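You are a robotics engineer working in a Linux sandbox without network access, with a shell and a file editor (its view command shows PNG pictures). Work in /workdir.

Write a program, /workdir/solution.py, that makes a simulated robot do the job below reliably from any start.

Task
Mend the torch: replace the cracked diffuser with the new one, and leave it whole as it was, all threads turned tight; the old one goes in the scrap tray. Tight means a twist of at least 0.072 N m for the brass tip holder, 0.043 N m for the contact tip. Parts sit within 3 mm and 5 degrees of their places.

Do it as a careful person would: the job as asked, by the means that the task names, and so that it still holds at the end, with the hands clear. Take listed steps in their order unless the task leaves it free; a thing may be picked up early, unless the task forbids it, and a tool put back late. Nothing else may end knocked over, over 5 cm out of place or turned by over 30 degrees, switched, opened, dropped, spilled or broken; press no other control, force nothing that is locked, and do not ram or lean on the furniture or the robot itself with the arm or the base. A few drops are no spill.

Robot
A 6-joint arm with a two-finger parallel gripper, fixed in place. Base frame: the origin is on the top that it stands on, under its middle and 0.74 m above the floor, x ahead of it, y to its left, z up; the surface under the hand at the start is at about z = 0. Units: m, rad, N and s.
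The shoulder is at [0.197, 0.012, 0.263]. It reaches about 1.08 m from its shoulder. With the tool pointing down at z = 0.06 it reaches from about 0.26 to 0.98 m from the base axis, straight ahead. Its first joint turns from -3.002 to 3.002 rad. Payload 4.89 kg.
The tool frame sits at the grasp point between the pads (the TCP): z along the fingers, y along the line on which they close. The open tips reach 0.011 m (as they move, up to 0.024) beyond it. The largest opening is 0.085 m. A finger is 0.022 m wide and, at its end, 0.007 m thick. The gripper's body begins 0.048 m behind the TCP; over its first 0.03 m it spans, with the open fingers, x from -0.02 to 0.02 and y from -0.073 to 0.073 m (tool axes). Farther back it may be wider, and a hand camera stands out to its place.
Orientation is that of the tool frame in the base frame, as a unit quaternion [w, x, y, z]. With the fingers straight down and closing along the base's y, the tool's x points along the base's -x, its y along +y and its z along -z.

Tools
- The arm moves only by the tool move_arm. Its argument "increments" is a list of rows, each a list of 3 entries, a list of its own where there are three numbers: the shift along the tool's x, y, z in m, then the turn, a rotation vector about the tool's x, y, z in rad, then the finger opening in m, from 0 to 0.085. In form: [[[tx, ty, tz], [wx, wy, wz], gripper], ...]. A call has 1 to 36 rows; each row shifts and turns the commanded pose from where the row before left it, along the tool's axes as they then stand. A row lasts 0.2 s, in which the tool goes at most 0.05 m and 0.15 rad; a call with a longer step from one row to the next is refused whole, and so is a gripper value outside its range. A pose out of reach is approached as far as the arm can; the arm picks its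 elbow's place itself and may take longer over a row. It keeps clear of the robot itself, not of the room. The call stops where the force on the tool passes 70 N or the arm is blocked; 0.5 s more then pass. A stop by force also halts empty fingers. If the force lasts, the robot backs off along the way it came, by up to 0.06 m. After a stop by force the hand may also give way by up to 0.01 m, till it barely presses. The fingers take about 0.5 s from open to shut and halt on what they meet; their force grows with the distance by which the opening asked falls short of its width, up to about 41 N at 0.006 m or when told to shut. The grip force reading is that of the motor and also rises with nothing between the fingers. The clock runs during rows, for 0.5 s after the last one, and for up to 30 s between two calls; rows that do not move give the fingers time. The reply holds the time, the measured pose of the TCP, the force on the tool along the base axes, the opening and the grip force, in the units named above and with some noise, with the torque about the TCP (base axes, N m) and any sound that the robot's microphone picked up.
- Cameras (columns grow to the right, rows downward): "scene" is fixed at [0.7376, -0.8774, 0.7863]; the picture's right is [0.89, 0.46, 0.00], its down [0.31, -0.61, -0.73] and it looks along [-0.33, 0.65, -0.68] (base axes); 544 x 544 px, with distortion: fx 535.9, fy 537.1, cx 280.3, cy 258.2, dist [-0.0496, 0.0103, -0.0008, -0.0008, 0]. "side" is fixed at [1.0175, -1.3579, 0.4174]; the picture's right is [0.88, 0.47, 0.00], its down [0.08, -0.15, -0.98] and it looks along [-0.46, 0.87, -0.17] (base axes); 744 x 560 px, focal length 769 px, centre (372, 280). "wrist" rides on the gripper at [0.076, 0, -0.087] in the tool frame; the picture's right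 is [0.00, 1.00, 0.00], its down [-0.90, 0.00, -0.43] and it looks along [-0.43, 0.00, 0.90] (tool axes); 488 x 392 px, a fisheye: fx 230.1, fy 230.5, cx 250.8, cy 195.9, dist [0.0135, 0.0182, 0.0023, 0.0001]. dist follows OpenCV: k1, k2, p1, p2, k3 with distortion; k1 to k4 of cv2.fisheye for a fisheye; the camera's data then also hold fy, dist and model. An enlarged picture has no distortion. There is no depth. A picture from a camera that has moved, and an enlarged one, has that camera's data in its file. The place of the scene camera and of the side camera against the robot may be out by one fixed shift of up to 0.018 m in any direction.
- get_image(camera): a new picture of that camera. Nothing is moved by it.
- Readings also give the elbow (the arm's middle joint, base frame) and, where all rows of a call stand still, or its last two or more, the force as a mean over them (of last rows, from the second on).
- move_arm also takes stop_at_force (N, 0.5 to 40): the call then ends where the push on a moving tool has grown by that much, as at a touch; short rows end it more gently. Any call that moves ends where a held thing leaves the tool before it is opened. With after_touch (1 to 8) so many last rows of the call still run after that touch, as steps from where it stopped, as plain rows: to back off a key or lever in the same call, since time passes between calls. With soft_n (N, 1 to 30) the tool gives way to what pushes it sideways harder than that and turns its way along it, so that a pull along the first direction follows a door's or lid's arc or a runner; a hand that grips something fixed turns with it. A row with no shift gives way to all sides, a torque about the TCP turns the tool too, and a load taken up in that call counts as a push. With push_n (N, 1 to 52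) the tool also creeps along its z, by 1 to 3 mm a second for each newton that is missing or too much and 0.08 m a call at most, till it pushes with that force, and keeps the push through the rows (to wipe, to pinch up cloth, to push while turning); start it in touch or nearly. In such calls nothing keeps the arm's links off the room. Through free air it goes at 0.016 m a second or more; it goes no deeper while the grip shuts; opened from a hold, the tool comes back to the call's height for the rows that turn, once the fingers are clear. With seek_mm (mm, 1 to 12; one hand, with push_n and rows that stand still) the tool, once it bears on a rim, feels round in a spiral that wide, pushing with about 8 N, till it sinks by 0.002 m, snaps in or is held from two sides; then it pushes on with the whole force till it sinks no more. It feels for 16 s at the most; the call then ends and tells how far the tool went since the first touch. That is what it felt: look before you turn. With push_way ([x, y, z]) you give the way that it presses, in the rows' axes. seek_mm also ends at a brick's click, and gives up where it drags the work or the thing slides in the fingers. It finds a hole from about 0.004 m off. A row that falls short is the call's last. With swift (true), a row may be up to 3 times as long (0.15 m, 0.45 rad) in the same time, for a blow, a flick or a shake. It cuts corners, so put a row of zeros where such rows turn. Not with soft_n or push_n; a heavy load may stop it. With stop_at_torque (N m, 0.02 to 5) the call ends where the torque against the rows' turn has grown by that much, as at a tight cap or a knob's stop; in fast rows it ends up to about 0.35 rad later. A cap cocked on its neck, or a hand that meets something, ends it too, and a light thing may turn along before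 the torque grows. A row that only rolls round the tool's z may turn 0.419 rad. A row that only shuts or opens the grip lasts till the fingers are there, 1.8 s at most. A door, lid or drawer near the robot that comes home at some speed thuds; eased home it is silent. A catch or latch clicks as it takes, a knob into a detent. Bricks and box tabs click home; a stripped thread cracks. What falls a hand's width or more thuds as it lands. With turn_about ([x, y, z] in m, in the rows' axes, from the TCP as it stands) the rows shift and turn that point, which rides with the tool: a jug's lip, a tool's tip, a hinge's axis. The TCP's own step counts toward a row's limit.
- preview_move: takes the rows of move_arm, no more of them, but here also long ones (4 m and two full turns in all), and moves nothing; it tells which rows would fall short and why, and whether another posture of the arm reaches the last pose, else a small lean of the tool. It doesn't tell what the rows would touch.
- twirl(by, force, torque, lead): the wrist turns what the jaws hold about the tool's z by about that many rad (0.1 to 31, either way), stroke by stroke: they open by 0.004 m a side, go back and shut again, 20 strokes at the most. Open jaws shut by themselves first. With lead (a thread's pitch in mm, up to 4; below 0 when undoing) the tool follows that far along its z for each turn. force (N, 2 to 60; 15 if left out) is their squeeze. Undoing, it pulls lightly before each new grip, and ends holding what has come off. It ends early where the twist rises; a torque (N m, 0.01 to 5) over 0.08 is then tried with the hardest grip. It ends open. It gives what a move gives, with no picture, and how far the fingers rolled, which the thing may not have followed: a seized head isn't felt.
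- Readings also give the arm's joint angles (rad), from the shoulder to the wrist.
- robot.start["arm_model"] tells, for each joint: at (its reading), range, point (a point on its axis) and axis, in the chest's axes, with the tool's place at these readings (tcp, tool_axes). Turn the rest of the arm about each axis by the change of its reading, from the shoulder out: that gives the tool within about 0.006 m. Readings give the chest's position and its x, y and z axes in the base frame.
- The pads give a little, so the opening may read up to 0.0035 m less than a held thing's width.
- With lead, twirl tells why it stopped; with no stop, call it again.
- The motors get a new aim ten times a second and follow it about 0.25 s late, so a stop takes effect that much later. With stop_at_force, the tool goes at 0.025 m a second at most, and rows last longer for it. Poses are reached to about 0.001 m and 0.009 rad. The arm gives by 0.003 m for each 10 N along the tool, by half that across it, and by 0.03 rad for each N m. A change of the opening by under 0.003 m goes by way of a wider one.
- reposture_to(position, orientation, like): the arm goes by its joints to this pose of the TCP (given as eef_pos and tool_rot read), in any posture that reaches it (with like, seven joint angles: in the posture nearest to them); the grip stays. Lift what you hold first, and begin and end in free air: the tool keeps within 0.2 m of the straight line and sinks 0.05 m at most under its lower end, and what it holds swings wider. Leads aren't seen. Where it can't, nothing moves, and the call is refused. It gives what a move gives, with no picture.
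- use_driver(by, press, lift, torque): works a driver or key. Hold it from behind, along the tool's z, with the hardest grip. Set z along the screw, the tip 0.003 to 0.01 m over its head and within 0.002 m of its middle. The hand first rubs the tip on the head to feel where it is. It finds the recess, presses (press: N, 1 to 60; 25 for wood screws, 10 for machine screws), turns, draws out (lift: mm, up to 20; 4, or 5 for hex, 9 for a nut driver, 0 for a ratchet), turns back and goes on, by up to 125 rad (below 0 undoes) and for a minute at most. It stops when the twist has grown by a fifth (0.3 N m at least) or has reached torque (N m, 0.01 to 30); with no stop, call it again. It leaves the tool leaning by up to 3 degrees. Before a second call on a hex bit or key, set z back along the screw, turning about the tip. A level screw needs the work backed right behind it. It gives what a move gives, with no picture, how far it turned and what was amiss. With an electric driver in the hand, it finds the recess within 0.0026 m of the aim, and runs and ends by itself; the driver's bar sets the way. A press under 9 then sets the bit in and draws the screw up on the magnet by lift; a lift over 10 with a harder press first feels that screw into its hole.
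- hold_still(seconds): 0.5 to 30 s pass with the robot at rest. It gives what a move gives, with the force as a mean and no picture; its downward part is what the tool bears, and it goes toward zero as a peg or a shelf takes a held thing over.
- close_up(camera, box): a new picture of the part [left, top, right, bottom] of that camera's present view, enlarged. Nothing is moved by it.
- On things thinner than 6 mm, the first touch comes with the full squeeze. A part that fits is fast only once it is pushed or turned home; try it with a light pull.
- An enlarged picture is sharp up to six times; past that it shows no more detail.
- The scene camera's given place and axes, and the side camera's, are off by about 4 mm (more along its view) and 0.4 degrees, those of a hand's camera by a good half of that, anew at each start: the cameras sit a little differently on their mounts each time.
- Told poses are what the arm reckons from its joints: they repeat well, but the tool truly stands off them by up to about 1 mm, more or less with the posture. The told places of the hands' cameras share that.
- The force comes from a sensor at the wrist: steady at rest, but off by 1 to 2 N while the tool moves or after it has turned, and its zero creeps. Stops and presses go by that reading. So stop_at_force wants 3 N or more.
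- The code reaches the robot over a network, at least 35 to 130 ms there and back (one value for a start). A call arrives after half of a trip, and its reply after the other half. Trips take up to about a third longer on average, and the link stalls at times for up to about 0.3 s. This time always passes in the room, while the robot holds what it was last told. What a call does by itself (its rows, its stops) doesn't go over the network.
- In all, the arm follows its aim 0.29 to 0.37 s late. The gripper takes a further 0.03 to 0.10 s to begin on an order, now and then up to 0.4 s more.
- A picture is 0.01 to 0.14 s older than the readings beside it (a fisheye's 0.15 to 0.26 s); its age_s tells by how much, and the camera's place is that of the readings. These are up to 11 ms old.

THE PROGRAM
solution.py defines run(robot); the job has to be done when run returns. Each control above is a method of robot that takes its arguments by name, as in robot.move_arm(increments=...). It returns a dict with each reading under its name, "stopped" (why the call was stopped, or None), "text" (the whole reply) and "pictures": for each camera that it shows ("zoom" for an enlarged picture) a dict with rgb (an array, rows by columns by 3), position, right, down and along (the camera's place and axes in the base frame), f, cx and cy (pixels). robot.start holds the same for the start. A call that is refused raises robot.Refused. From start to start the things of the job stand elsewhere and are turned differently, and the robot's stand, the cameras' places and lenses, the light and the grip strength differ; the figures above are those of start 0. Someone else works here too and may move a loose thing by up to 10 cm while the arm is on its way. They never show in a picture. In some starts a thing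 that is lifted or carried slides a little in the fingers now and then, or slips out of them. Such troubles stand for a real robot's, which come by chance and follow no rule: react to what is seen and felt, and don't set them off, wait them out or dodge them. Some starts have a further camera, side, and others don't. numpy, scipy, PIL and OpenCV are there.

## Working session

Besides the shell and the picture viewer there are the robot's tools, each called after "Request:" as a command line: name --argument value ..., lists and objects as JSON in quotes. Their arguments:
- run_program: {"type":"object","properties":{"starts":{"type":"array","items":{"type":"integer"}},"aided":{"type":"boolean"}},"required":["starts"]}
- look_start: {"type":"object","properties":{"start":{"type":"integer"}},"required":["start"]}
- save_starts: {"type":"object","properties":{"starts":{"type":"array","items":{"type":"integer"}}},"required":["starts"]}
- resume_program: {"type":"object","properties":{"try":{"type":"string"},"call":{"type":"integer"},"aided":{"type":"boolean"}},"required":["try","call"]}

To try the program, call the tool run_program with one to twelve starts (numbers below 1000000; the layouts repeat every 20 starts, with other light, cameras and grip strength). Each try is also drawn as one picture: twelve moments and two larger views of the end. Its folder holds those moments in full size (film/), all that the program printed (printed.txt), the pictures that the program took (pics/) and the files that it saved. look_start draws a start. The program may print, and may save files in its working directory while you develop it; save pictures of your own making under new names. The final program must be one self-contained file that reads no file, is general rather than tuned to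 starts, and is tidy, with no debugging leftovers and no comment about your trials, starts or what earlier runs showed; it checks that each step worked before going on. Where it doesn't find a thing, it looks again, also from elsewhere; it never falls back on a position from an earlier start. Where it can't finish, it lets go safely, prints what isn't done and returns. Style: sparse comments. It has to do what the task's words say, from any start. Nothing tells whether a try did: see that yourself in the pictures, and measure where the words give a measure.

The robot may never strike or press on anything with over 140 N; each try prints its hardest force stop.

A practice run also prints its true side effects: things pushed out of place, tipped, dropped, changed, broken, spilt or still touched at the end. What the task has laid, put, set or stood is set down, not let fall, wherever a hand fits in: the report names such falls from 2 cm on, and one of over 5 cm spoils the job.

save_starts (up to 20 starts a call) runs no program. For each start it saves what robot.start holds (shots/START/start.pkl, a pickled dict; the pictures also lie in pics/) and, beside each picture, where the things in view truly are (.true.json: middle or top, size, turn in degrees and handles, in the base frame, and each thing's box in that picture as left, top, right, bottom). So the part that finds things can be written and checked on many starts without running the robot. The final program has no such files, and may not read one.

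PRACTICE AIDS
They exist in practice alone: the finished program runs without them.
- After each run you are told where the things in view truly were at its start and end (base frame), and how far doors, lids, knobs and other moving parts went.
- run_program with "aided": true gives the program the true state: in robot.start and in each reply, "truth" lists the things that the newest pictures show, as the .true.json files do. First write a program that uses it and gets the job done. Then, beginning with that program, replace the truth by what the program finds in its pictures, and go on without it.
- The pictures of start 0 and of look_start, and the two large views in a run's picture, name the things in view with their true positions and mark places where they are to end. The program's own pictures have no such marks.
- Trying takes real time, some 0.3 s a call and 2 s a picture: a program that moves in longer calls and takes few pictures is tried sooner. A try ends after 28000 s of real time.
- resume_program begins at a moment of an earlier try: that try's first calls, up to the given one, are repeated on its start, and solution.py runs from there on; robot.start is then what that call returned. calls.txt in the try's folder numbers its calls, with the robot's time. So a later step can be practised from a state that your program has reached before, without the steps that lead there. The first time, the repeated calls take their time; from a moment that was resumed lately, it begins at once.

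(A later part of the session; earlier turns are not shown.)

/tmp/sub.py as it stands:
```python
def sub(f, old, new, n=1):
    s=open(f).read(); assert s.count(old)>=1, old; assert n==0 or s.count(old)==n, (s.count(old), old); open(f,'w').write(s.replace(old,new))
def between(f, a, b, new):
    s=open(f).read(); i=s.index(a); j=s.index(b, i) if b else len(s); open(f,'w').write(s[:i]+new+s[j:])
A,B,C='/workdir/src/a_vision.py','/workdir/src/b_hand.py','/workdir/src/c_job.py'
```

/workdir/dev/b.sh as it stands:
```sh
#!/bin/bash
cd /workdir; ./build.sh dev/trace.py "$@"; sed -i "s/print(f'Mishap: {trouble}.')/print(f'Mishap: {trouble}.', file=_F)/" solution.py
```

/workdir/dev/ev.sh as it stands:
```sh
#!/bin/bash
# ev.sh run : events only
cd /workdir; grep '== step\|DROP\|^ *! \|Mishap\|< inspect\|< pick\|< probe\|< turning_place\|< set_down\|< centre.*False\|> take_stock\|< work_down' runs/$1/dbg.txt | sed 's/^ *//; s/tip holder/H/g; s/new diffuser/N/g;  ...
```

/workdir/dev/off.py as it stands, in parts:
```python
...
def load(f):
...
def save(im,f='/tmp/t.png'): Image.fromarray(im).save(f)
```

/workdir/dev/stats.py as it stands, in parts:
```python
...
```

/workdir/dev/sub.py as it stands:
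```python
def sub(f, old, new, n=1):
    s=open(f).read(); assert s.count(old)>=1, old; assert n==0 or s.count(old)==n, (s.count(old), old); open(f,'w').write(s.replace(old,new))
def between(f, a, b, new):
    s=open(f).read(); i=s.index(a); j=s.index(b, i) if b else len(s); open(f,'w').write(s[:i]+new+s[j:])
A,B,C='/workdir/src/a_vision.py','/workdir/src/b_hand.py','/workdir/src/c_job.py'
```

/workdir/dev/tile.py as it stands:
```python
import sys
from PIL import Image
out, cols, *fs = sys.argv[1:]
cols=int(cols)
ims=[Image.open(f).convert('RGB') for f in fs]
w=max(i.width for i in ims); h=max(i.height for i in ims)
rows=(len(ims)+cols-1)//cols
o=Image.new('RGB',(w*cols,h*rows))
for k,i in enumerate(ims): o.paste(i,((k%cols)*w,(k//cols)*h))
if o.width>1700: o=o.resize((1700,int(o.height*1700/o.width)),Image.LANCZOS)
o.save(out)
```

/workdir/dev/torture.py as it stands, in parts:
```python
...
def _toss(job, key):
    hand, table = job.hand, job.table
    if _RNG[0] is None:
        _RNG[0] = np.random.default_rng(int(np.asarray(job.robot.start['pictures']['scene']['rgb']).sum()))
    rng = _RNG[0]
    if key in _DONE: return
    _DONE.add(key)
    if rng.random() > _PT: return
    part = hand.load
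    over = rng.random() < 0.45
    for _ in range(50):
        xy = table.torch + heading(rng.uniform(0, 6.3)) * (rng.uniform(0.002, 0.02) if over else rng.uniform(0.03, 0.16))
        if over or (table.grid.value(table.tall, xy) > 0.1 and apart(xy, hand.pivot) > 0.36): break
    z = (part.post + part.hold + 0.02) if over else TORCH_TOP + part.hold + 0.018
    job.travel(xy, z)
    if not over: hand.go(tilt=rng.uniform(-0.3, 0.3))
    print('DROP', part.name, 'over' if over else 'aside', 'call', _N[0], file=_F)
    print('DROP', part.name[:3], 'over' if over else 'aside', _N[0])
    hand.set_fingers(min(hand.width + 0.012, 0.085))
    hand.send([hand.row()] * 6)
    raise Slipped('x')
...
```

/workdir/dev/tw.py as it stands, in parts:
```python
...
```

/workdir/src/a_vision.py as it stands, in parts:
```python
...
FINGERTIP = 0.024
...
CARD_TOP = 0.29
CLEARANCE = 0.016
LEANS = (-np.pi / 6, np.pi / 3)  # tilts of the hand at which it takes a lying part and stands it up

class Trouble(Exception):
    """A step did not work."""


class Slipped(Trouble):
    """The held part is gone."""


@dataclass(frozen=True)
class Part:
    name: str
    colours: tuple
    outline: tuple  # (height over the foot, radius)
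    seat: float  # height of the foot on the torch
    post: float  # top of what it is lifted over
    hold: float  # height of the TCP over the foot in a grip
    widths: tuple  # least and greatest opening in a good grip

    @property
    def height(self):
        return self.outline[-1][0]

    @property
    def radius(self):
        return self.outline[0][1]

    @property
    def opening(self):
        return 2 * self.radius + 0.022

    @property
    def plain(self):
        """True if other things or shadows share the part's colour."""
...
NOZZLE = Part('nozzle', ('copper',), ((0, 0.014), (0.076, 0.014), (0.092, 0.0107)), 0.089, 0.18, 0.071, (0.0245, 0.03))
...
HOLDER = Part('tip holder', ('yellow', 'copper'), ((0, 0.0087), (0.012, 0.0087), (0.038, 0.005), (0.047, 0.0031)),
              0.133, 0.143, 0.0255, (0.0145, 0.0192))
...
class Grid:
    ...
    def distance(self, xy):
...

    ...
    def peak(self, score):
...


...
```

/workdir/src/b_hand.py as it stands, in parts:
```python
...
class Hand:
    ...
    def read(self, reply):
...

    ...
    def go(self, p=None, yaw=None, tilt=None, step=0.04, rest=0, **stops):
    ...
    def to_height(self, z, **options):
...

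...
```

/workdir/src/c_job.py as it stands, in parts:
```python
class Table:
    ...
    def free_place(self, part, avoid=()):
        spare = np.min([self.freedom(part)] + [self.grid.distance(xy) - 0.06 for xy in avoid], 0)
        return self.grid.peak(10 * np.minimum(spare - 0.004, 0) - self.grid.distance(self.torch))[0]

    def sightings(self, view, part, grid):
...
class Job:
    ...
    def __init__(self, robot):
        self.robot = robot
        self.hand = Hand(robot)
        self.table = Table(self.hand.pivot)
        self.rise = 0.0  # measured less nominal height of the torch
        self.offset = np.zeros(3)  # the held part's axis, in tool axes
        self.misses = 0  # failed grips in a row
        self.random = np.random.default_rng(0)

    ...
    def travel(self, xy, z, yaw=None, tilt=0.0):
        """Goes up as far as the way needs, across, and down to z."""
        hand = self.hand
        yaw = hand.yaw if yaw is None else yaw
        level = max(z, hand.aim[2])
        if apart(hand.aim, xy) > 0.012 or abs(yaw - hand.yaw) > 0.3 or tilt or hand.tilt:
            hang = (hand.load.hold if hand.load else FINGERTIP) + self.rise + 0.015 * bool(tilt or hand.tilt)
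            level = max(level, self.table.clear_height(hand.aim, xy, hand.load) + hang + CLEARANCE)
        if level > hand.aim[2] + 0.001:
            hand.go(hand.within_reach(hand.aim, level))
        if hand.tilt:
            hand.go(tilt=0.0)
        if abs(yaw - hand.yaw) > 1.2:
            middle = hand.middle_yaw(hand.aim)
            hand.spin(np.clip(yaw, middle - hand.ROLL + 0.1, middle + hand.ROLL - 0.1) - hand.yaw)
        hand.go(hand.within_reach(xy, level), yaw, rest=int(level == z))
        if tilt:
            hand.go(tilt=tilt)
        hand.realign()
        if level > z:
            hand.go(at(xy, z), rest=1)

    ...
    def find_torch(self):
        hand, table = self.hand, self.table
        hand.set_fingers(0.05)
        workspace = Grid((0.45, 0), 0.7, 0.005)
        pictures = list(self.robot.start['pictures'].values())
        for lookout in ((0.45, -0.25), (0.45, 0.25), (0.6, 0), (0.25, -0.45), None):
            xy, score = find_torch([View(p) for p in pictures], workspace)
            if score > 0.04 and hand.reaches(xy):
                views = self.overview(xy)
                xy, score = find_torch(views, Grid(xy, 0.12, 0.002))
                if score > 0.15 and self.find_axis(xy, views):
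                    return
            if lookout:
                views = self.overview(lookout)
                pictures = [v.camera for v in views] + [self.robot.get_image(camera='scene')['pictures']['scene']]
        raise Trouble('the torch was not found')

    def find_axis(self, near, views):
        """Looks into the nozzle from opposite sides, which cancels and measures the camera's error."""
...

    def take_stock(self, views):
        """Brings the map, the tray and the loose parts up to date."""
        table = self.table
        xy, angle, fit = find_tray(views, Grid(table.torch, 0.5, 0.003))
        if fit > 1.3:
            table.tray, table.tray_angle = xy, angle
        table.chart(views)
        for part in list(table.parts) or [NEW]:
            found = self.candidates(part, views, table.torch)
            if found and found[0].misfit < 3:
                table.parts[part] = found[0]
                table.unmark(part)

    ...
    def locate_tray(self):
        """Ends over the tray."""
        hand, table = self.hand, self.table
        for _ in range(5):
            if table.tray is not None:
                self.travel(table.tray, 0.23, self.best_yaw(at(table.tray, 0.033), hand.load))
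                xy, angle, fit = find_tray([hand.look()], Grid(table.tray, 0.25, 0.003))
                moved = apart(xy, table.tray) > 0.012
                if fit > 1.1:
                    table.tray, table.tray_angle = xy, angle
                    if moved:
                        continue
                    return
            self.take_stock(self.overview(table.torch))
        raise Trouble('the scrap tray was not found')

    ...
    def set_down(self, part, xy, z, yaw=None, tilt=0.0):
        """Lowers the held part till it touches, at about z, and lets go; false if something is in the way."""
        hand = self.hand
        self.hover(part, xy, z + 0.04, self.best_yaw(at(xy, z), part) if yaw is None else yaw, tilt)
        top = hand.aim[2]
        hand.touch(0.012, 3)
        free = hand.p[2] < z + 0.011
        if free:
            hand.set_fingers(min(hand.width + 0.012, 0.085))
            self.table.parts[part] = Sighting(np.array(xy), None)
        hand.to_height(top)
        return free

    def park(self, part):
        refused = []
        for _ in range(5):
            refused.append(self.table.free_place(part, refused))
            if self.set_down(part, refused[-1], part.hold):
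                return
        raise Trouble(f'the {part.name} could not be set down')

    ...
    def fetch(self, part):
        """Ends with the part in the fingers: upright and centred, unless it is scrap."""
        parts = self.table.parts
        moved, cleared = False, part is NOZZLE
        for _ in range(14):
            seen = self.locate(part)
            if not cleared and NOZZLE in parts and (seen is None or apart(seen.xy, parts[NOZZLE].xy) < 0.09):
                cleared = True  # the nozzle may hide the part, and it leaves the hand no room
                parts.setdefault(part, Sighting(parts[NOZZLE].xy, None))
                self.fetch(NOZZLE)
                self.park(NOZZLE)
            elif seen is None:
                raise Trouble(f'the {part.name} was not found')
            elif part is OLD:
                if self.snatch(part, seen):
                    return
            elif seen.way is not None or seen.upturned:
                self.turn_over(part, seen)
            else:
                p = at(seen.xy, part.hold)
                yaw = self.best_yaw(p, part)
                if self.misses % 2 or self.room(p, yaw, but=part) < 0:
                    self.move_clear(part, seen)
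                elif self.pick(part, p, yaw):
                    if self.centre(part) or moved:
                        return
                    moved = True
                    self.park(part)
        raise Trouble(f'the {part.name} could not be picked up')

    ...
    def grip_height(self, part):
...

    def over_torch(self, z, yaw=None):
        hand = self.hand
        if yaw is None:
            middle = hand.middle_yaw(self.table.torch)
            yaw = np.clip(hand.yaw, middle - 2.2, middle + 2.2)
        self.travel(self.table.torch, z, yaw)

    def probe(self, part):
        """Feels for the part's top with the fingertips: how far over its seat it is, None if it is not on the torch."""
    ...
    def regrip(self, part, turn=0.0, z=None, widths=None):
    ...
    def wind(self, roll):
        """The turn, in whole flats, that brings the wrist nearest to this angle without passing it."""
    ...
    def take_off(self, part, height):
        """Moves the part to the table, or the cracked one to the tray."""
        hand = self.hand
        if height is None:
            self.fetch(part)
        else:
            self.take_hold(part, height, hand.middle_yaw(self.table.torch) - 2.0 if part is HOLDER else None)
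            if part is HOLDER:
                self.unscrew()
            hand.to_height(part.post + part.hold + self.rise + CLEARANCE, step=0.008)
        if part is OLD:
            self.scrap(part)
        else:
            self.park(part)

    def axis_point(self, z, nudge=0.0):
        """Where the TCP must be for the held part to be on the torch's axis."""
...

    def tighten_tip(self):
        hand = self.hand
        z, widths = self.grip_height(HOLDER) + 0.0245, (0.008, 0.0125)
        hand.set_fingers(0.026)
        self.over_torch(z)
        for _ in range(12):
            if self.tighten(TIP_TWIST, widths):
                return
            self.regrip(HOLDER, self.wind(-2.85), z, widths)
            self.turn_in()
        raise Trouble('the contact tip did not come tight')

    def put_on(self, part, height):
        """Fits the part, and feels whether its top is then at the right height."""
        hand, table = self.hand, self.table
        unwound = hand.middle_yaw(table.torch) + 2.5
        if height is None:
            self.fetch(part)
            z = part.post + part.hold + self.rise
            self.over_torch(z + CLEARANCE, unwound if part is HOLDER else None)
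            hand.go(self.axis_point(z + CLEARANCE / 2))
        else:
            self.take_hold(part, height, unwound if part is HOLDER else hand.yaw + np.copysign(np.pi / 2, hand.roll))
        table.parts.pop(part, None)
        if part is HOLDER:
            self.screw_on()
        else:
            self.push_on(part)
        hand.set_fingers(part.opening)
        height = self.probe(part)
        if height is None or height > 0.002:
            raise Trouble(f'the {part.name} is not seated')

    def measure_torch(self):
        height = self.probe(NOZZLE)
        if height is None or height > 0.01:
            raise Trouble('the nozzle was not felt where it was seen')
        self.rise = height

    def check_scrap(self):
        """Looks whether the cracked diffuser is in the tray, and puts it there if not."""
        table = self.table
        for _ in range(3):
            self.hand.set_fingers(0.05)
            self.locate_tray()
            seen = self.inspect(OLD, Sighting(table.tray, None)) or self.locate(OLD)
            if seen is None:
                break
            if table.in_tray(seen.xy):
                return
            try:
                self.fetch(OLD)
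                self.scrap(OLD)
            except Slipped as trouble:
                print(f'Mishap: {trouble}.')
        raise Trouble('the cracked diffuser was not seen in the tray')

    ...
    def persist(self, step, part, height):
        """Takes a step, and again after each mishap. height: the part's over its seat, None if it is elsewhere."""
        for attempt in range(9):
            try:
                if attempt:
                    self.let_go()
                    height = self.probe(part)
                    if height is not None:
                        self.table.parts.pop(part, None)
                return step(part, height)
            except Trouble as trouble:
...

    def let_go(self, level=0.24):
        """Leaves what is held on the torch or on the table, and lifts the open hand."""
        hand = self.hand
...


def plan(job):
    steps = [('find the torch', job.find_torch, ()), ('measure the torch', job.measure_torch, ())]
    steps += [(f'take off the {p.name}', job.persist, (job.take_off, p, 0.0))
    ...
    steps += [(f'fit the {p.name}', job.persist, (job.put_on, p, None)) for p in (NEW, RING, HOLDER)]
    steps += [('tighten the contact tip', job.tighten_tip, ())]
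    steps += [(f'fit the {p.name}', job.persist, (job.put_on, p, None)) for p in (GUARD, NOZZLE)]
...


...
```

```bash
cd /workdir; python3 dev/stats.py 025 030 032 034 040 042 045 | head -1 | tr '|' '\n' | python3 -c "
import sys,re
n=0
for l in sys.stdin:
    v=re.findall(r'([a-z]{2})([+-][\d.]+)',l); n+=len(v)
    o=[a+b for a,b in v if abs(float(b))>2.5]
    if o: print(l.split()[0],o)
print(n)"; grep -h '< work_down' runs/0{25,30,32,34,40,42,45}*/dbg.txt | awk '{v=$NF; if (v>0.003||v<-0.003) print $0}' | sed 's/  *< work_down//' | tr '\n' ';' | cut -c1-2500
```

```text
025_start3 ['no+2.9']
030_start15 ['no+4.9', 'ti+18.7']
030_start18 ['in+20.2']
030_start19 ['in+20.0']
030_start22 ['no+4.6']
034_start37 ['no-25.1']
034_start38 ['ne+42.0', 'ne+5.0']
034_start43 ['ti+13.0', 'ti+12.9', 'ti+12.7', 'ti+12.6', 'ti+14.2', 'ti+14.0', 'ti+13.9', 'ti+13.9', 'ti+13.7', 'ti+13.7']
034_start48 ['ti+4.8']
045_start60 ['no+25.4', 'no+27.3', 'no+27.2', 'no+27.1', 'no+27.1', 'no+27.1', 'no+27.4', 'no+27.3', 'no+27.3', 'no+27.7']
045_start62 ['no-41.4']
045_start63 ['no-10.5']
045_start67 ['cr-5.1']
045_start68 ['ti+4.8']
434
(spatter guard 0.1628 arr) = 0.0044;(nozzle 0.1698 arr) = -0.0088;(insulator ring 0.1508 arr) = 0.0044;(new diffuser 0.1345 arr) = 0.0036;(spatter guard 0.1633 arr) = 0.0214;(spatter guard 0.1633 arr) = 0.0218;(spatter guard 0.1633 arr) = 0.0085;(nozzle 0.1704 arr) = 0.0342;(spatter guard 0.1634 arr) = 0.0220;(spatter guard 0.1634 arr) = 0.0102;(nozzle 0.1704 arr) = 0.0443;(nozzle 0.1704 arr) = 0.0236;(nozzle 0.1704 arr) = 0.0266;(new diffuser 0.1342 arr) = 0.0043;(spatter guard 0.1631 arr) = 0.0038;(nozzle 0.1710 arr) = 0.0461;(nozzle 0.1710 arr) = 0.0332;(nozzle 0.1710 arr) = 0.0237;(nozzle 0.1710 arr) = 0.0247;(nozzle 0.1710 arr) = 0.0125;(insulator ring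 0.1510 arr) = 0.0038;(spatter guard 0.1634 arr) = 0.0034;
```

```bash
cd /workdir; for f in runs/0{25,30,32,33,34,40,42,45}_*/dbg.txt; do grep -h '^ *! \(take_off\|put_on\|scrap\) Slipped(.the.*slipped' $f | sed 's/ *! //; s/Slipped(.the //; s/ slipped.*//' | tr '\n' ',' | sed "s|^\(.\)|$(echo $f | cut -d/ -f2 | cut -c5-): \1|; s/$/\n/"; done | grep :; ls -d runs/0{25,30,32,33,34,40,42,45}_* | wc -l
```

```text
start25: scrap cracked diffuser,
start34: take_off tip holder,
start41: put_on nozzle,
start43: put_on tip holder,
start44: take_off tip holder,
start46: put_on tip holder,
start50: put_on nozzle,
start53: put_on tip holder,
start57: put_on nozzle,
start59: put_on nozzle,
start60: take_off nozzle,take_off tip holder,put_on nozzle,
start61: put_on tip holder,
start64: take_off tip holder,
start66: put_on tip holder,
start68: put_on nozzle,
start70: take_off nozzle,
70
```

```bash
cd /workdir; for f in runs/0{25,30,40,42}_*/dbg.txt; do python3 - $f <<'E'
import sys,re
f=sys.argv[1]; last=''
for l in open(f):
    if 'Mishap' in l or '! ' in l: last='mis'
    if '== step' in l: last=''
    m=re.search(r'< inspect\((.*?) S\((\S+) (\S+) .*\) = (None|S\((\S+) (\S+))',l)
    if m and not last:
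        if m.group(4)=='None' or abs(float(m.group(2))-float(m.group(5)))+abs(float(m.group(3))-float(m.group(6)))>0.012: print(f.split('/')[1],l.strip()[:130])
E
done
```

```text
025_start8 < inspect(new diffuser S(0.7054 -0.0399 way=4.47 mis=0.83)) = None
025_start8 < inspect(new diffuser S(0.7066 -0.0417 way=None mis=1.62)) = None
025_start8 < inspect(new diffuser S(0.6137 0.2860 way=None mis=1.69)) = None
030_start14 < inspect(tip holder S(0.5138 -0.4807 way=None mis=0.43)) = S(0.5379 -0.4404 way=1.11 mis=0.47)
030_start15 < inspect(new diffuser S(0.4677 -0.5364 way=None mis=1.34)) = None
030_start15 < inspect(new diffuser S(0.7560 -0.2174 way=2.49 mis=0.95)) = None
030_start15 < inspect(new diffuser S(0.7525 -0.2136 way=5.68 mis=1.11)) = None
030_start15 < inspect(new diffuser S(0.6080 -0.1078 way=None mis=1.47)) = None
030_start15 < inspect(new diffuser S(0.4685 -0.5319 way=0.58 mis=1.93)) = None
030_start15 < inspect(new diffuser S(0.7727 -0.2270 way=None mis=1.50)) = None
030_start16 < inspect(new diffuser S(0.1021 -0.3212 way=2.14 mis=1.48)) = None
030_start18 < inspect(new diffuser S(0.6587 -0.2568 way=None mis=1.75)) = None
030_start18 < inspect(tip holder S(0.4307 -0.4941 way=None mis=0.39)) = S(0.4478 -0.4721 way=0.6 mis=0.43)
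030_start19 < inspect(new diffuser S(0.2582 -0.8111 way=2.34 mis=1.90)) = None
030_start20 < inspect(new diffuser S(0.5951 -0.1150 way=None mis=0.82)) = None
030_start20 < inspect(new diffuser S(0.5858 -0.1122 way=None mis=1.14)) = None
030_start20 < inspect(insulator ring S(0.3813 -0.3908 way=None mis=1.03)) = S(0.3191 -0.3389 way=None mis=0.29)
030_start24 < inspect(new diffuser S(0.4753 -0.1450 way=2.52 mis=0.70)) = None
030_start24 < inspect(new diffuser S(0.5225 -0.1787 way=-0.58 mis=0.96)) = S(0.4942 -0.1597 way=None mis=1.32)
030_start24 < inspect(new diffuser S(0.4942 -0.1595 way=None mis=1.56)) = None
030_start24 < inspect(new diffuser S(0.5717 -0.2103 way=None mis=0.88)) = None
030_start24 < inspect(new diffuser S(0.6375 -0.2566 way=None mis=0.92)) = None
042_start56 < inspect(new diffuser S(0.6383 -0.5388 way=None mis=1.78)) = None
```

```bash
cd /workdir; sed -n '/== step 7/,/> pick/p' runs/042_start56/dbg.txt | grep -v '^ *\. .*\(travel\|set_fingers\)' | cut -c1-210; cat dev/pic.py
```

```text
== step 7 after call 148
> persist(new diffuser None)
 > put_on(new diffuser None)
  > fetch(new diffuser)
   > locate(new diffuser)
    > inspect(new diffuser S(0.6383 -0.5388 way=None mis=1.78))
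     . #154 picture
     < find_part(new diffuser  arr) = []
     . #160 picture
     < find_part(new diffuser  arr) = []
    < inspect(new diffuser S(0.6383 -0.5388 way=None mis=1.78)) = None
    . #165 picture
    . #168 picture
    > take_stock([,])
     < find_tray([,]) = [[0.544, -0.4404],2.2689,1.9016]
     > candidates(nozzle [,] [0.45, -0.3574])
      < find_part(nozzle  arr) = [S(0.3204 -0.3799 way=None mis=5.77),S(0.3050 -0.3734 way=None mis=9.78),S(0.4300 -0.2335 way=None mis=15.48)]
      < find_part(nozzle  arr) = [S(0.3164 -0.3722 way=None mis=1.80),S(0.4402 -0.2208 way=None mis=13.16)]
     < candidates(nozzle [,] [0.45, -0.3574]) = [S(0.3164 -0.3722 way=None mis=1.80)]
     > candidates(spatter guard [,] [0.45, -0.3574])
      < find_part(spatter guard  arr) = [S(0.4316 -0.4971 way=None mis=2.33),S(0.8603 -0.0950 way=2.15 mis=6.58)]
      < find_part(spatter guard  arr) = [S(0.4340 -0.4933 way=None mis=1.73)]
     < candidates(spatter guard [,] [0.45, -0.3574]) = [S(0.4340 -0.4933 way=None mis=1.73)]
     > candidates(tip holder [,] [0.45, -0.3574])
      < find_part(tip holder  arr) = [S(0.4321 -0.2219 way=None mis=2.07),S(0.2959 -0.3706 way=None mis=2.90),S(0.3128 -0.3777 way=None mis=3.63)]
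      < find_part(tip holder  arr) = [S(0.4351 -0.2161 way=None mis=1.03),S(0.2941 -0.3784 way=3.42 mis=6.08)]
     < candidates(tip holder [,] [0.45, -0.3574]) = [S(0.4351 -0.2161 way=None mis=1.03),S(0.2959 -0.3706 way=None mis=2.90)]
     > candidates(insulator ring [,] [0.45, -0.3574])
      < find_part(insulator ring  arr) = [S(0.5334 -0.2484 way=None mis=1.23)]
      < find_part(insulator ring  arr) = [S(0.5359 -0.2435 way=None mis=0.87)]
     < candidates(insulator ring [,] [0.45, -0.3574]) = [S(0.5359 -0.2435 way=None mis=0.87)]
     > candidates(cracked diffuser [,] [0.45, -0.3574])
      < find_part(cracked diffuser  arr) = [S(0.0383 -0.1955 way=0.2 mis=1.95),S(0.5414 -0.4407 way=None mis=2.49),S(0.0772 -0.1962 way=0.59 mis=3.82),S(0.0607 -0.1918 way=4.12 mis=5.45),S(0.1075 0.0600 way=0.5
      < find_part(cracked diffuser  arr) = [S(0.0838 -0.1905 way=0.26 mis=2.39),S(0.0945 -0.0878 way=0.98 mis=6.55),S(0.0945 -0.0878 way=0.98 mis=6.55),S(0.0996 -0.0953 way=4.12 mis=7.32)]
     < candidates(cracked diffuser [,] [0.45, -0.3574]) = [S(0.5414 -0.4407 way=None mis=2.49)]
    > candidates(new diffuser [,] [0.45, -0.3574])
     < find_part(new diffuser  arr) = [S(0.2793 -0.5337 way=None mis=1.56),S(0.4324 -0.3756 way=3.98 mis=2.45),S(0.5764 -0.5732 way=None mis=2.69),S(0.5764 -0.5732 way=None mis=2.69),S(0.5764 -0.5732 way=None m
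     < find_part(new diffuser  arr) = [S(0.5769 -0.5703 way=None mis=2.08),S(0.5769 -0.5703 way=None mis=2.08),S(0.5769 -0.5703 way=None mis=2.08),S(0.5769 -0.5703 way=None mis=2.08),S(0.4670 -0.3386 way=0.84 m
    < candidates(new diffuser [,] [0.45, -0.3574]) = [S(0.5769 -0.5703 way=None mis=2.08),S(0.2793 -0.5337 way=None mis=1.56),S(0.4670 -0.3386 way=0.84 mis=2.30),S(0.4324 -0.3756 way=3.98 mis=2.45),S(0.4780 -0.
    > inspect(new diffuser S(0.5769 -0.5703 way=None mis=2.08))
     . #173 picture
     < find_part(new diffuser  arr) = [S(0.5748 -0.5673 way=None mis=0.26)]
    < inspect(new diffuser S(0.5769 -0.5703 way=None mis=2.08)) = S(0.5748 -0.5673 way=None mis=0.26)
   < locate(new diffuser) = S(0.5748 -0.5673 way=None mis=0.26)
   > pick(new diffuser [0.5748, -0.5673, 0.029] -1.9194)
import sys,re,glob
# pic.py run call -> file of the picture taken at that call
def pic(run,call):
    calls=[int(m.group(1)) for l in open(f'/workdir/runs/{run}/dbg.txt') for m in [re.match(r' *\. #(\d+) picture',l)] if m]
    fs=sorted([f for f in glob.glob(f'/workdir/runs/{run}/pics/*.png') if not f.split('/')[-1].startswith('000')],key=lambda f:int(f.split('/')[-1].split('_')[0]))
    return [f for c,f in zip(calls,fs) if c>=call]
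if __name__=='__main__':
    fs=pic(sys.argv[1],int(sys.argv[2]))
    if len(sys.argv)>4: fs=[f for f in fs if sys.argv[4] in f]
    print(' '.join(fs[:int(sys.argv[3])]))
```

```bash
cd /workdir; cp -r src bak/src_v4; python3 - <<'E'
exec(open('dev/sub.py').read())
sub(A,"CLEARANCE = 0.016\n","CLEARANCE = 0.012\n")
sub(A,'''    """A step did not work."""

''','''    """A step did not work."""

    cost = 1

''')
sub(A,'''class Slipped(Trouble):
    """The held part is gone."""
''','''class Slipped(Trouble):
    """The held part is gone."""


class Lost(Trouble):
    """A thing was not found from any lookout."""

    cost = 4
''')
sub(A,'''    @property
    def plain(self):''','''    @property
    def hang(self):
        """How far under the TCP it may reach, if it slides in the fingers."""
        return self.hold + self.height / 4

    @property
    def plain(self):''')
sub(C,"hang = (hand.load.hold if hand.load else FINGERTIP) + self.rise","hang = (hand.load.hang if hand.load else FINGERTIP + 0.004) + self.rise")
sub(C,"hand.to_height(part.post + part.hold + self.rise + CLEARANCE, step=0.008)","hand.to_height(self.clear_of_torch(part), step=0.008)")
sub(C,'''            z = part.post + part.hold + self.rise
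            self.over_torch(z + CLEARANCE, unwound if part is HOLDER else None)
            hand.go(self.axis_point(z + CLEARANCE / 2))
''','''            z = self.clear_of_torch(part)
            self.over_torch(z, unwound if part is HOLDER else None)
            hand.go(self.axis_point(z - 0.008))
''')
sub(C,'''    def over_torch(self''','''    def clear_of_torch(self, part):
        return part.post + part.hang + self.rise + CLEARANCE

    def over_torch(self''')
sub(C,'''        return self.grid.peak(10 * np.minimum(spare - 0.004, 0) - self.grid.distance(self.torch))[0]
''','''        inland = np.minimum(self.tall, 0.25)
        return self.grid.peak(10 * np.minimum(spare - 0.004, 0) + 0.3 * inland - self.grid.distance(self.torch))[0]
''')
sub(C,'''        """Lowers the held part till it touches, at about z, and lets go; false if something is in the way."""
''','''        """Lowers the held part till it touches, at about z, and lets go; false if it touches too early."""
''')
sub(C,'''        free = hand.p[2] < z + 0.011
''','''        self.touched = hand.p[2]
        free = self.touched < z + 0.011
''')
sub(C,'''        refused = []
        for _ in range(5):
            refused.append(self.table.free_place(part, refused))
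            if self.set_down(part, refused[-1], part.hold):
                return
''','''        refused, z = [], part.hold
        for _ in range(5):
            refused.append(self.table.free_place(part, refused))
            if self.set_down(part, refused[-1], z):
                return
            z = self.touched - 0.008  # if it touches there again elsewhere, it has slid in the fingers
''')
sub(C,'''        self.misses = 0  # failed grips in a row
''','''        self.touched = 0.0  # height at which the held part last met something
        self.misses = 0  # failed grips in a row
''')
sub(C,"if score > 0.15 and self.find_axis(xy, views):","if score > 0.15 and self.find_axis(xy, views) and self.measure_torch():")
sub(C,"raise Trouble('the torch was not found')","raise Lost('the torch was not found')")
sub(C,"raise Trouble('the scrap tray was not found')","raise Lost('the scrap tray was not found')")
sub(C,"raise Trouble(f'the {part.name} was not found')\n","raise Lost(f'the {part.name} was not found')\n")
between(C,"    def measure_torch(self):","    def check_scrap(self):","")
sub(C,'''    def take_stock(self, views):''','''    def measure_torch(self):
        """Feels for the nozzle's top; true if it is where it was seen."""
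        height = self.probe(NOZZLE)
        if height is None or height > 0.01:
            return False
        self.rise = height
        return True

    def take_stock(self, views):''')
sub(C,'''    def tighten_tip(self):
        hand = self.hand
''','''    def tighten_tip(self, holder, height):
        hand = self.hand
        if height is None or height > 0.002:
            self.put_on(holder, height)
''')
sub(C,"z, widths = self.grip_height(HOLDER) + 0.0245","z, widths = self.grip_height(holder) + 0.0245")
sub(C,"self.regrip(HOLDER, self.wind(-2.85), z, widths)","self.regrip(holder, self.wind(-2.85), z, widths)")
between(C,"        for attempt in range(9):","    def let_go(",'''        mishaps = 0
        while True:
            try:
                if mishaps:
                    self.let_go()
                    height = self.probe(part)
                    if height is not None:
                        self.table.parts.pop(part, None)
                return step(part, height)
            except Trouble as trouble:
                mishaps += trouble.cost
                if mishaps >= 10:
                    raise
                print(f'Mishap: {trouble}.')

''')
sub(C,"steps = [('find the torch', job.find_torch, ()), ('measure the torch', job.measure_torch, ())]","steps = [('find the torch', job.find_torch, ())]")
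sub(C,"job.tighten_tip, ())]","job.persist, (job.tighten_tip, HOLDER, 0.0))]")
E
grep -n CLEARANCE src/*; awk 'length > 120 {print FILENAME": "FNR": "length}' src/*; sed -i 's/part.post + part.hold + 0.02/part.post + part.hang + 0.012/; s/TORCH_TOP + part.hold + 0.018/TORCH_TOP + part.hang + 0.012/' dev/torture.py; dev/b.sh
```

```text
src/a_vision.py:20:CLEARANCE = 0.012
src/c_job.py:120:            level = max(level, self.table.clear_height(hand.aim, xy, hand.load) + hang + CLEARANCE)
src/c_job.py:487:        return part.post + part.hang + self.rise + CLEARANCE
1404 solution.py
```

Request:
run_program --starts '[72]'

```text
start 72: the program ran to its end; ended at 628 s after 432 calls; force stops 0; side effects: none; picture: runs/046_start72/film.png
truly, at the start (base frame, m): diffuser middle [0.38, -0.658, 0.01], turned -124.0 degrees; copper nozzle middle [0.378, -0.428, 0.135], turned -45.0 degrees; scrap top [0.485, -0.604, 0.004], turned 37.0 degrees
truly, at the end (base frame, m): diffuser middle [0.378, -0.428, 0.115], turned -126.0 degrees; spatter guard middle [0.378, -0.428, 0.146], turned -24.0 degrees; contact tip middle [0.378, -0.428, 0.164], turned -148.0 degrees; copper nozzle middle [0.378, -0.428, 0.135], turned -148.0 degrees; cracked diffuser middle [0.487, -0.605, 0.014], turned -56.0 degrees; scrap top [0.485, -0.604, 0.004], turned 37.0 degrees; scrap tray middle [0.485, -0.604, 0.014], turned 37.0 degrees
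The torch is mended.
```

```bash
cd /workdir; dev/ev.sh 046_start72 110 | grep -v '== step'; python3 dev/tw.py 046; cp -r src bak/src_v5
```

```text
> take_stock([,])
< probe(Z) = 0.0003
< set_down(Z [0.2556, -0.3612] 0.0710) = True
< set_down(G [0.3786, -0.5682] 0.0300) = True
< set_down(H [0.5046, -0.4872] 0.0255) = True
< set_down(R [0.2556, -0.4932] 0.0255) = True
< set_down(O [0.4866, -0.6042] 0.0330) = True
< inspect(N S(0.3786 -0.6600 5.17 1.81)) = S(0.3805 -0.6574 None 0.21)
< pick(N [0.3805, -0.6574, 0.029] -1.0409) = True
< work_down(N 0.1343 arr) = -0.0007
< probe(N) = 0.0001
< inspect(R S(0.2556 -0.4932 None 0.00)) = S(0.2998 -0.5207 None 0.21)
< pick(R [0.2998, -0.5207, 0.0255] -1.3743) = True
< work_down(R 0.1508 arr) = -0.0008
< probe(R) = -0.0000
< inspect(H S(0.5046 -0.4872 None 0.00)) = S(0.5059 -0.4879 None 0.26)
< pick(H [0.5059, -0.4879, 0.0255] -1.1639) = True
< probe(H) = -0.0003
< inspect(G S(0.3786 -0.5682 None 0.00)) = S(0.3783 -0.5680 None 0.31)
< pick(G [0.3783, -0.568, 0.03] -1.0066) = True
< work_down(G 0.1633 arr) = -0.0007
< probe(G) = 0.0002
< inspect(Z S(0.2556 -0.3612 None 0.00)) = S(0.2559 -0.3597 None 0.51)
< pick(Z [0.2559, -0.3597, 0.071] -1.4043) = True
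< work_down(Z 0.1703 arr) = -0.0007
< probe(Z) = 0.0000
< inspect(O S(0.4856 -0.6052 None 0.00)) = S(0.4883 -0.6062 None 0.16)
start72 stop -0.08 0.17(5) | 0.11(2) 
```

```bash
cd /workdir; ls runs/046_start72/pics | grep png | tr '\n' ' '; python3 dev/tile.py /tmp/t.png 4 $(ls runs/046_start72/pics/*zoom*.png | head -8); python3 -c "
from PIL import Image; im=Image.open('/tmp/t.png'); print(im.size); im.thumbnail((1400,1400)); im.save('/tmp/t.png')"
```

```text
000_scene.png 000_side.png 000_wrist.png 006_wrist.png 010_wrist.png 013_zoom.png 019_zoom.png 176_wrist.png 189_zoom.png 222_zoom.png 227_zoom.png 259_zoom.png 408_zoom.png 445_zoom.png 475_wrist.png 479_zoom.png (1700, 850)
```

View /tmp/t.png

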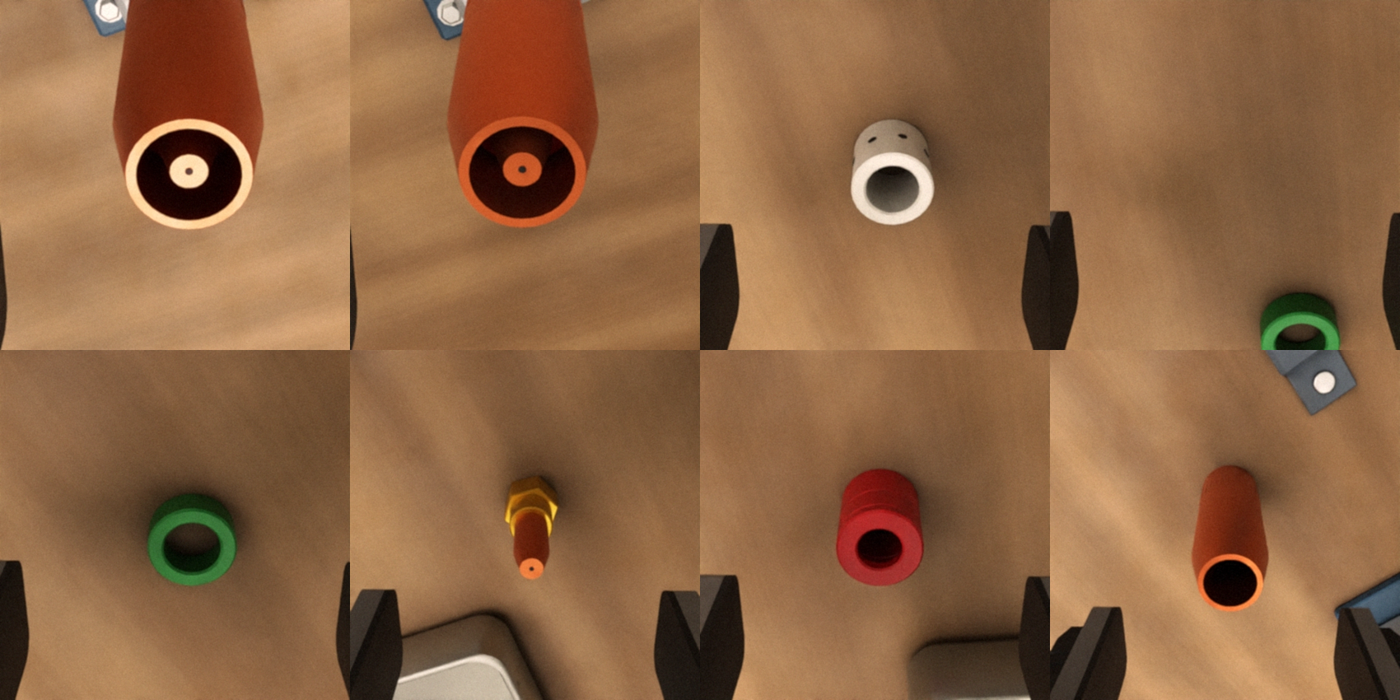

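Request:
run_program --starts '[73,74,75,76,77,78,79,80,81,82,83,88]'

```text
start 73: the program ran to its end; ended at 634 s after 449 calls; force stops 0; side effects: none; picture: runs/047_start73/film.png
truly, at the start (base frame, m): diffuser middle [0.342, -0.344, 0.01], turned -155.0 degrees; spatter guard middle [0.449, -0.286, 0.146], turned -45.0 degrees; contact tip middle [0.449, -0.286, 0.164], turned -45.0 degrees; copper nozzle middle [0.449, -0.286, 0.135], turned -45.0 degrees; scrap top [0.577, -0.324, 0.004], turned -31.0 degrees; leaflet middle [0.657, -0.051, 0.133], turned -54.0 degrees
truly, at the end (base frame, m): diffuser middle [0.449, -0.287, 0.115], turned -159.0 degrees; spatter guard middle [0.449, -0.286, 0.146], turned -45.0 degrees; contact tip middle [0.449, -0.286, 0.164], turned 174.0 degrees; copper nozzle middle [0.449, -0.287, 0.135], turned -113.0 degrees; cracked diffuser middle [0.553, -0.306, 0.014], turned -60.0 degrees; scrap top [0.577, -0.324, 0.004], turned -31.0 degrees; scrap tray middle [0.577, -0.324, 0.014], turned -31.0 degrees; leaflet middle [0.657, -0.051, 0.133], turned -54.0 degrees
The torch is mended.

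start 74: the program ran to its end; ended at 702 s after 540 calls; force stops 0; side effects: none; picture: runs/047_start74/film.png
truly, at the start (base frame, m): diffuser middle [0.563, -0.363, 0.01], turned 168.0 degrees; spatter guard middle [0.449, -0.357, 0.146], turned -45.0 degrees; contact tip middle [0.449, -0.357, 0.164], turned -45.0 degrees; copper nozzle middle [0.449, -0.357, 0.135], turned -45.0 degrees; scrap top [0.629, -0.46, 0.004], turned -45.0 degrees
truly, at the end (base frame, m): diffuser middle [0.449, -0.357, 0.115], turned 126.0 degrees; contact tip middle [0.449, -0.357, 0.164], turned -138.0 degrees; copper nozzle middle [0.449, -0.358, 0.135], turned -134.0 degrees; cracked diffuser middle [0.628, -0.46, 0.014], turned 57.0 degrees; scrap top [0.629, -0.46, 0.004], turned -45.0 degrees; scrap tray middle [0.629, -0.46, 0.014], turned -45.0 degrees; leaflet middle [0.638, -0.21, 0.133], turned -50.0 degrees
The torch is mended.

start 75: the program ran to its end; ended at 635 s after 450 calls; force stops 0; side effects: none; picture: runs/047_start75/film.png
truly, at the start (base frame, m): diffuser middle [0.627, -0.33, 0.01], turned -57.0 degrees; copper nozzle middle [0.52, -0.286, 0.135], turned -45.0 degrees; scrap top [0.546, -0.433, 0.004], turned -108.0 degrees
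truly, at the end (base frame, m): diffuser middle [0.52, -0.286, 0.115], turned -55.0 degrees; spatter guard middle [0.52, -0.286, 0.146], turned -64.0 degrees; contact tip middle [0.52, -0.286, 0.164], turned -126.0 degrees; copper nozzle middle [0.52, -0.286, 0.136], turned -141.0 degrees; cracked diffuser middle [0.547, -0.431, 0.014], turned -38.0 degrees; scrap top [0.546, -0.433, 0.004], turned -108.0 degrees; scrap tray middle [0.546, -0.433, 0.014], turned -108.0 degrees
The torch is mended.

start 76: the program ran to its end; ended at 623 s after 455 calls; force stops 0; side effects: none; picture: runs/047_start76/film.png
truly, at the start (base frame, m): diffuser middle [0.635, -0.535, 0.01], turned -77.0 degrees; spatter guard middle [0.449, -0.357, 0.146], turned -45.0 degrees; contact tip middle [0.449, -0.357, 0.164], turned -45.0 degrees; copper nozzle middle [0.449, -0.357, 0.135], turned -45.0 degrees; scrap top [0.54, -0.438, 0.004], turned 128.0 degrees; leaflet middle [0.781, -0.206, 0.133], turned -64.0 degrees
truly, at the end (base frame, m): diffuser middle [0.449, -0.357, 0.115], turned -77.0 degrees; spatter guard middle [0.449, -0.357, 0.146], turned -39.0 degrees; contact tip middle [0.449, -0.357, 0.164], turned 43.0 degrees; copper nozzle middle [0.449, -0.357, 0.135], turned -130.0 degrees; cracked diffuser middle [0.542, -0.438, 0.014], turned -11.0 degrees; scrap top [0.54, -0.438, 0.004], turned 128.0 degrees; scrap tray middle [0.54, -0.438, 0.014], turned 128.0 degrees; leaflet middle [0.781, -0.206, 0.133], turned -64.0 degrees
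The torch is mended.

start 77: the program ran to its end; ended at 605 s after 436 calls; force stops 0; side effects: none; picture: runs/047_start77/film.png
truly, at the start (base frame, m): diffuser middle [0.362, -0.23, 0.01], turned 65.0 degrees; spatter guard middle [0.414, -0.322, 0.146], turned -45.0 degrees; contact tip middle [0.414, -0.322, 0.164], turned -45.0 degrees; copper nozzle middle [0.414, -0.322, 0.135], turned -45.0 degrees; scrap top [0.581, -0.471, 0.004], turned 38.0 degrees
truly, at the end (base frame, m): diffuser middle [0.414, -0.321, 0.115], turned 64.0 degrees; contact tip middle [0.414, -0.322, 0.164], turned -80.0 degrees; copper nozzle middle [0.414, -0.322, 0.135], turned -108.0 degrees; cracked diffuser middle [0.582, -0.472, 0.014], turned -50.0 degrees; scrap top [0.581, -0.471, 0.004], turned 39.0 degrees; scrap tray middle [0.581, -0.471, 0.014], turned 39.0 degrees
The torch is mended.

start 78: the program ran to its end; ended at 590 s after 432 calls; force stops 0; side effects: none; picture: runs/047_start78/film.png
truly, at the start (base frame, m): diffuser middle [0.506, -0.493, 0.01], turned -155.0 degrees; copper nozzle middle [0.449, -0.357, 0.135], turned -45.0 degrees; scrap top [0.629, -0.46, 0.004], turned -45.0 degrees
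truly, at the end (base frame, m): diffuser middle [0.449, -0.357, 0.115], turned -155.0 degrees; contact tip middle [0.449, -0.357, 0.164], turned -139.0 degrees; copper nozzle middle [0.449, -0.357, 0.135], turned -138.0 degrees; cracked diffuser middle [0.632, -0.459, 0.014], turned -61.0 degrees; scrap top [0.629, -0.46, 0.004], turned -45.0 degrees; scrap tray middle [0.629, -0.46, 0.014], turned -45.0 degrees
The torch is mended.

start 79: the program ran to its end; ended at 624 s after 433 calls; force stops 0; side effects: none; picture: runs/047_start79/film.png
truly, at the start (base frame, m): diffuser middle [0.527, -0.449, 0.01], turned -104.0 degrees; copper nozzle middle [0.378, -0.428, 0.135], turned -45.0 degrees; scrap top [0.392, -0.594, 0.004], turned 0.0 degrees; scrap tray middle [0.392, -0.594, 0.014], turned 0.0 degrees
truly, at the end (base frame, m): diffuser middle [0.379, -0.428, 0.115], turned -100.0 degrees; spatter guard middle [0.379, -0.428, 0.146], turned -48.0 degrees; contact tip middle [0.378, -0.428, 0.164], turned -28.0 degrees; copper nozzle middle [0.379, -0.428, 0.135], turned -130.0 degrees; cracked diffuser middle [0.394, -0.596, 0.014], turned -40.0 degrees; scrap top [0.392, -0.594, 0.004], turned 0.0 degrees; scrap tray middle [0.392, -0.594, 0.014], turned 0.0 degrees
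The torch is mended.

start 80: the program ran to its end; ended at 708 s after 506 calls; force stops 0; side effects: none; picture: runs/047_start80/film.png
truly, at the start (base frame, m): diffuser middle [0.567, -0.261, 0.01], turned -96.0 degrees; spatter guard middle [0.484, -0.251, 0.146], turned -45.0 degrees; contact tip middle [0.484, -0.251, 0.164], turned -45.0 degrees; copper nozzle middle [0.484, -0.251, 0.135], turned -45.0 degrees; scrap top [0.607, -0.409, 0.004], turned -128.0 degrees; leaflet middle [0.668, -0.05, 0.133], turned -25.0 degrees
truly, at the end (base frame, m): diffuser middle [0.484, -0.251, 0.115], turned -79.0 degrees; spatter guard middle [0.484, -0.251, 0.146], turned -56.0 degrees; contact tip middle [0.484, -0.251, 0.164], turned -126.0 degrees; copper nozzle middle [0.484, -0.251, 0.135], turned -141.0 degrees; cracked diffuser middle [0.61, -0.41, 0.014], turned 14.0 degrees; scrap top [0.607, -0.409, 0.004], turned -128.0 degrees; scrap tray middle [0.607, -0.409, 0.014], turned -128.0 degrees; leaflet middle [0.668, -0.05, 0.133], turned -25.0 degrees
The torch is mended.

start 81: the program ran to its end; ended at 645 s after 455 calls; force stops 0; side effects: none; picture: runs/047_start81/film.png
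truly, at the start (base frame, m): diffuser middle [0.487, -0.438, 0.01], turned 94.0 degrees; spatter guard middle [0.378, -0.428, 0.146], turned -45.0 degrees; contact tip middle [0.378, -0.428, 0.164], turned -45.0 degrees; copper nozzle middle [0.378, -0.428, 0.135], turned -45.0 degrees; scrap top [0.547, -0.58, 0.004], turned 136.0 degrees; leaflet middle [0.533, -0.221, 0.133], turned -50.0 degrees
truly, at the end (base frame, m): diffuser middle [0.378, -0.428, 0.115], turned -11.0 degrees; contact tip middle [0.378, -0.428, 0.164], turned -150.0 degrees; copper nozzle middle [0.379, -0.428, 0.135], turned -123.0 degrees; cracked diffuser middle [0.549, -0.581, 0.014], turned -22.0 degrees; scrap top [0.547, -0.58, 0.004], turned 136.0 degrees; scrap tray middle [0.547, -0.58, 0.014], turned 136.0 degrees; leaflet middle [0.533, -0.221, 0.133], turned -50.0 degrees
The torch is mended.

start 82: the program ran to its end; ended at 571 s after 436 calls; force stops 0; side effects: none; picture: runs/047_start82/film.png
truly, at the start (base frame, m): diffuser middle [0.369, -0.253, 0.01], turned -110.0 degrees; spatter guard middle [0.378, -0.357, 0.146], turned -45.0 degrees; contact tip middle [0.378, -0.357, 0.164], turned -45.0 degrees; copper nozzle middle [0.378, -0.357, 0.135], turned -45.0 degrees; scrap top [0.52, -0.445, 0.004], turned 139.0 degrees; leaflet middle [0.58, -0.113, 0.133], turned -44.0 degrees
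truly, at the end (base frame, m): diffuser middle [0.378, -0.357, 0.115], turned -106.0 degrees; spatter guard middle [0.378, -0.357, 0.146], turned -84.0 degrees; contact tip middle [0.378, -0.357, 0.164], turned -144.0 degrees; copper nozzle middle [0.379, -0.358, 0.135], turned -122.0 degrees; cracked diffuser middle [0.522, -0.444, 0.014], turned -35.0 degrees; scrap top [0.52, -0.445, 0.004], turned 139.0 degrees; scrap tray middle [0.52, -0.445, 0.014], turned 139.0 degrees; leaflet middle [0.58, -0.113, 0.133], turned -44.0 degrees
The torch is mended.

start 83: the program ran to its end; ended at 571 s after 427 calls; force stops 0; side effects: none; picture: runs/047_start83/film.png
truly, at the start (base frame, m): diffuser middle [0.464, -0.622, 0.01], turned 0.0 degrees; spatter guard middle [0.343, -0.392, 0.146], turned -45.0 degrees; contact tip middle [0.343, -0.392, 0.164], turned -45.0 degrees; copper nozzle middle [0.343, -0.392, 0.135], turned -45.0 degrees; scrap top [0.462, -0.397, 0.004], turned 9.0 degrees; leaflet middle [0.62, -0.129, 0.133], turned -36.0 degrees
truly, at the end (base frame, m): diffuser middle [0.343, -0.393, 0.115], turned -1.0 degrees; spatter guard middle [0.343, -0.392, 0.146], turned -71.0 degrees; contact tip middle [0.343, -0.392, 0.164], turned -137.0 degrees; copper nozzle middle [0.343, -0.393, 0.135], turned -107.0 degrees; cracked diffuser middle [0.464, -0.396, 0.014], turned -8.0 degrees; scrap top [0.462, -0.397, 0.004], turned 9.0 degrees; scrap tray middle [0.462, -0.397, 0.014], turned 9.0 degrees; leaflet middle [0.62, -0.129, 0.133], turned -36.0 degrees
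The torch is mended.

start 88: the program ran to its end; ended at 611 s after 449 calls; force stops 0; side effects: none; picture: runs/047_start88/film.png
truly, at the start (base frame, m): diffuser middle [0.614, 0.285, 0.01], turned 87.0 degrees; copper nozzle middle [0.57, 0.165, 0.135], turned 0.0 degrees; scrap top [0.806, 0.105, 0.004], turned -118.0 degrees; leaflet middle [0.46, 0.505, 0.133], turned 16.0 degrees
truly, at the end (base frame, m): diffuser middle [0.57, 0.165, 0.115], turned 87.0 degrees; contact tip middle [0.57, 0.165, 0.164], turned -76.0 degrees; copper nozzle middle [0.571, 0.165, 0.135], turned 1.0 degrees; cracked diffuser middle [0.807, 0.109, 0.014], turned 4.0 degrees; scrap top [0.806, 0.105, 0.004], turned -118.0 degrees; scrap tray middle [0.806, 0.105, 0.014], turned -118.0 degrees
The torch is mended.
```

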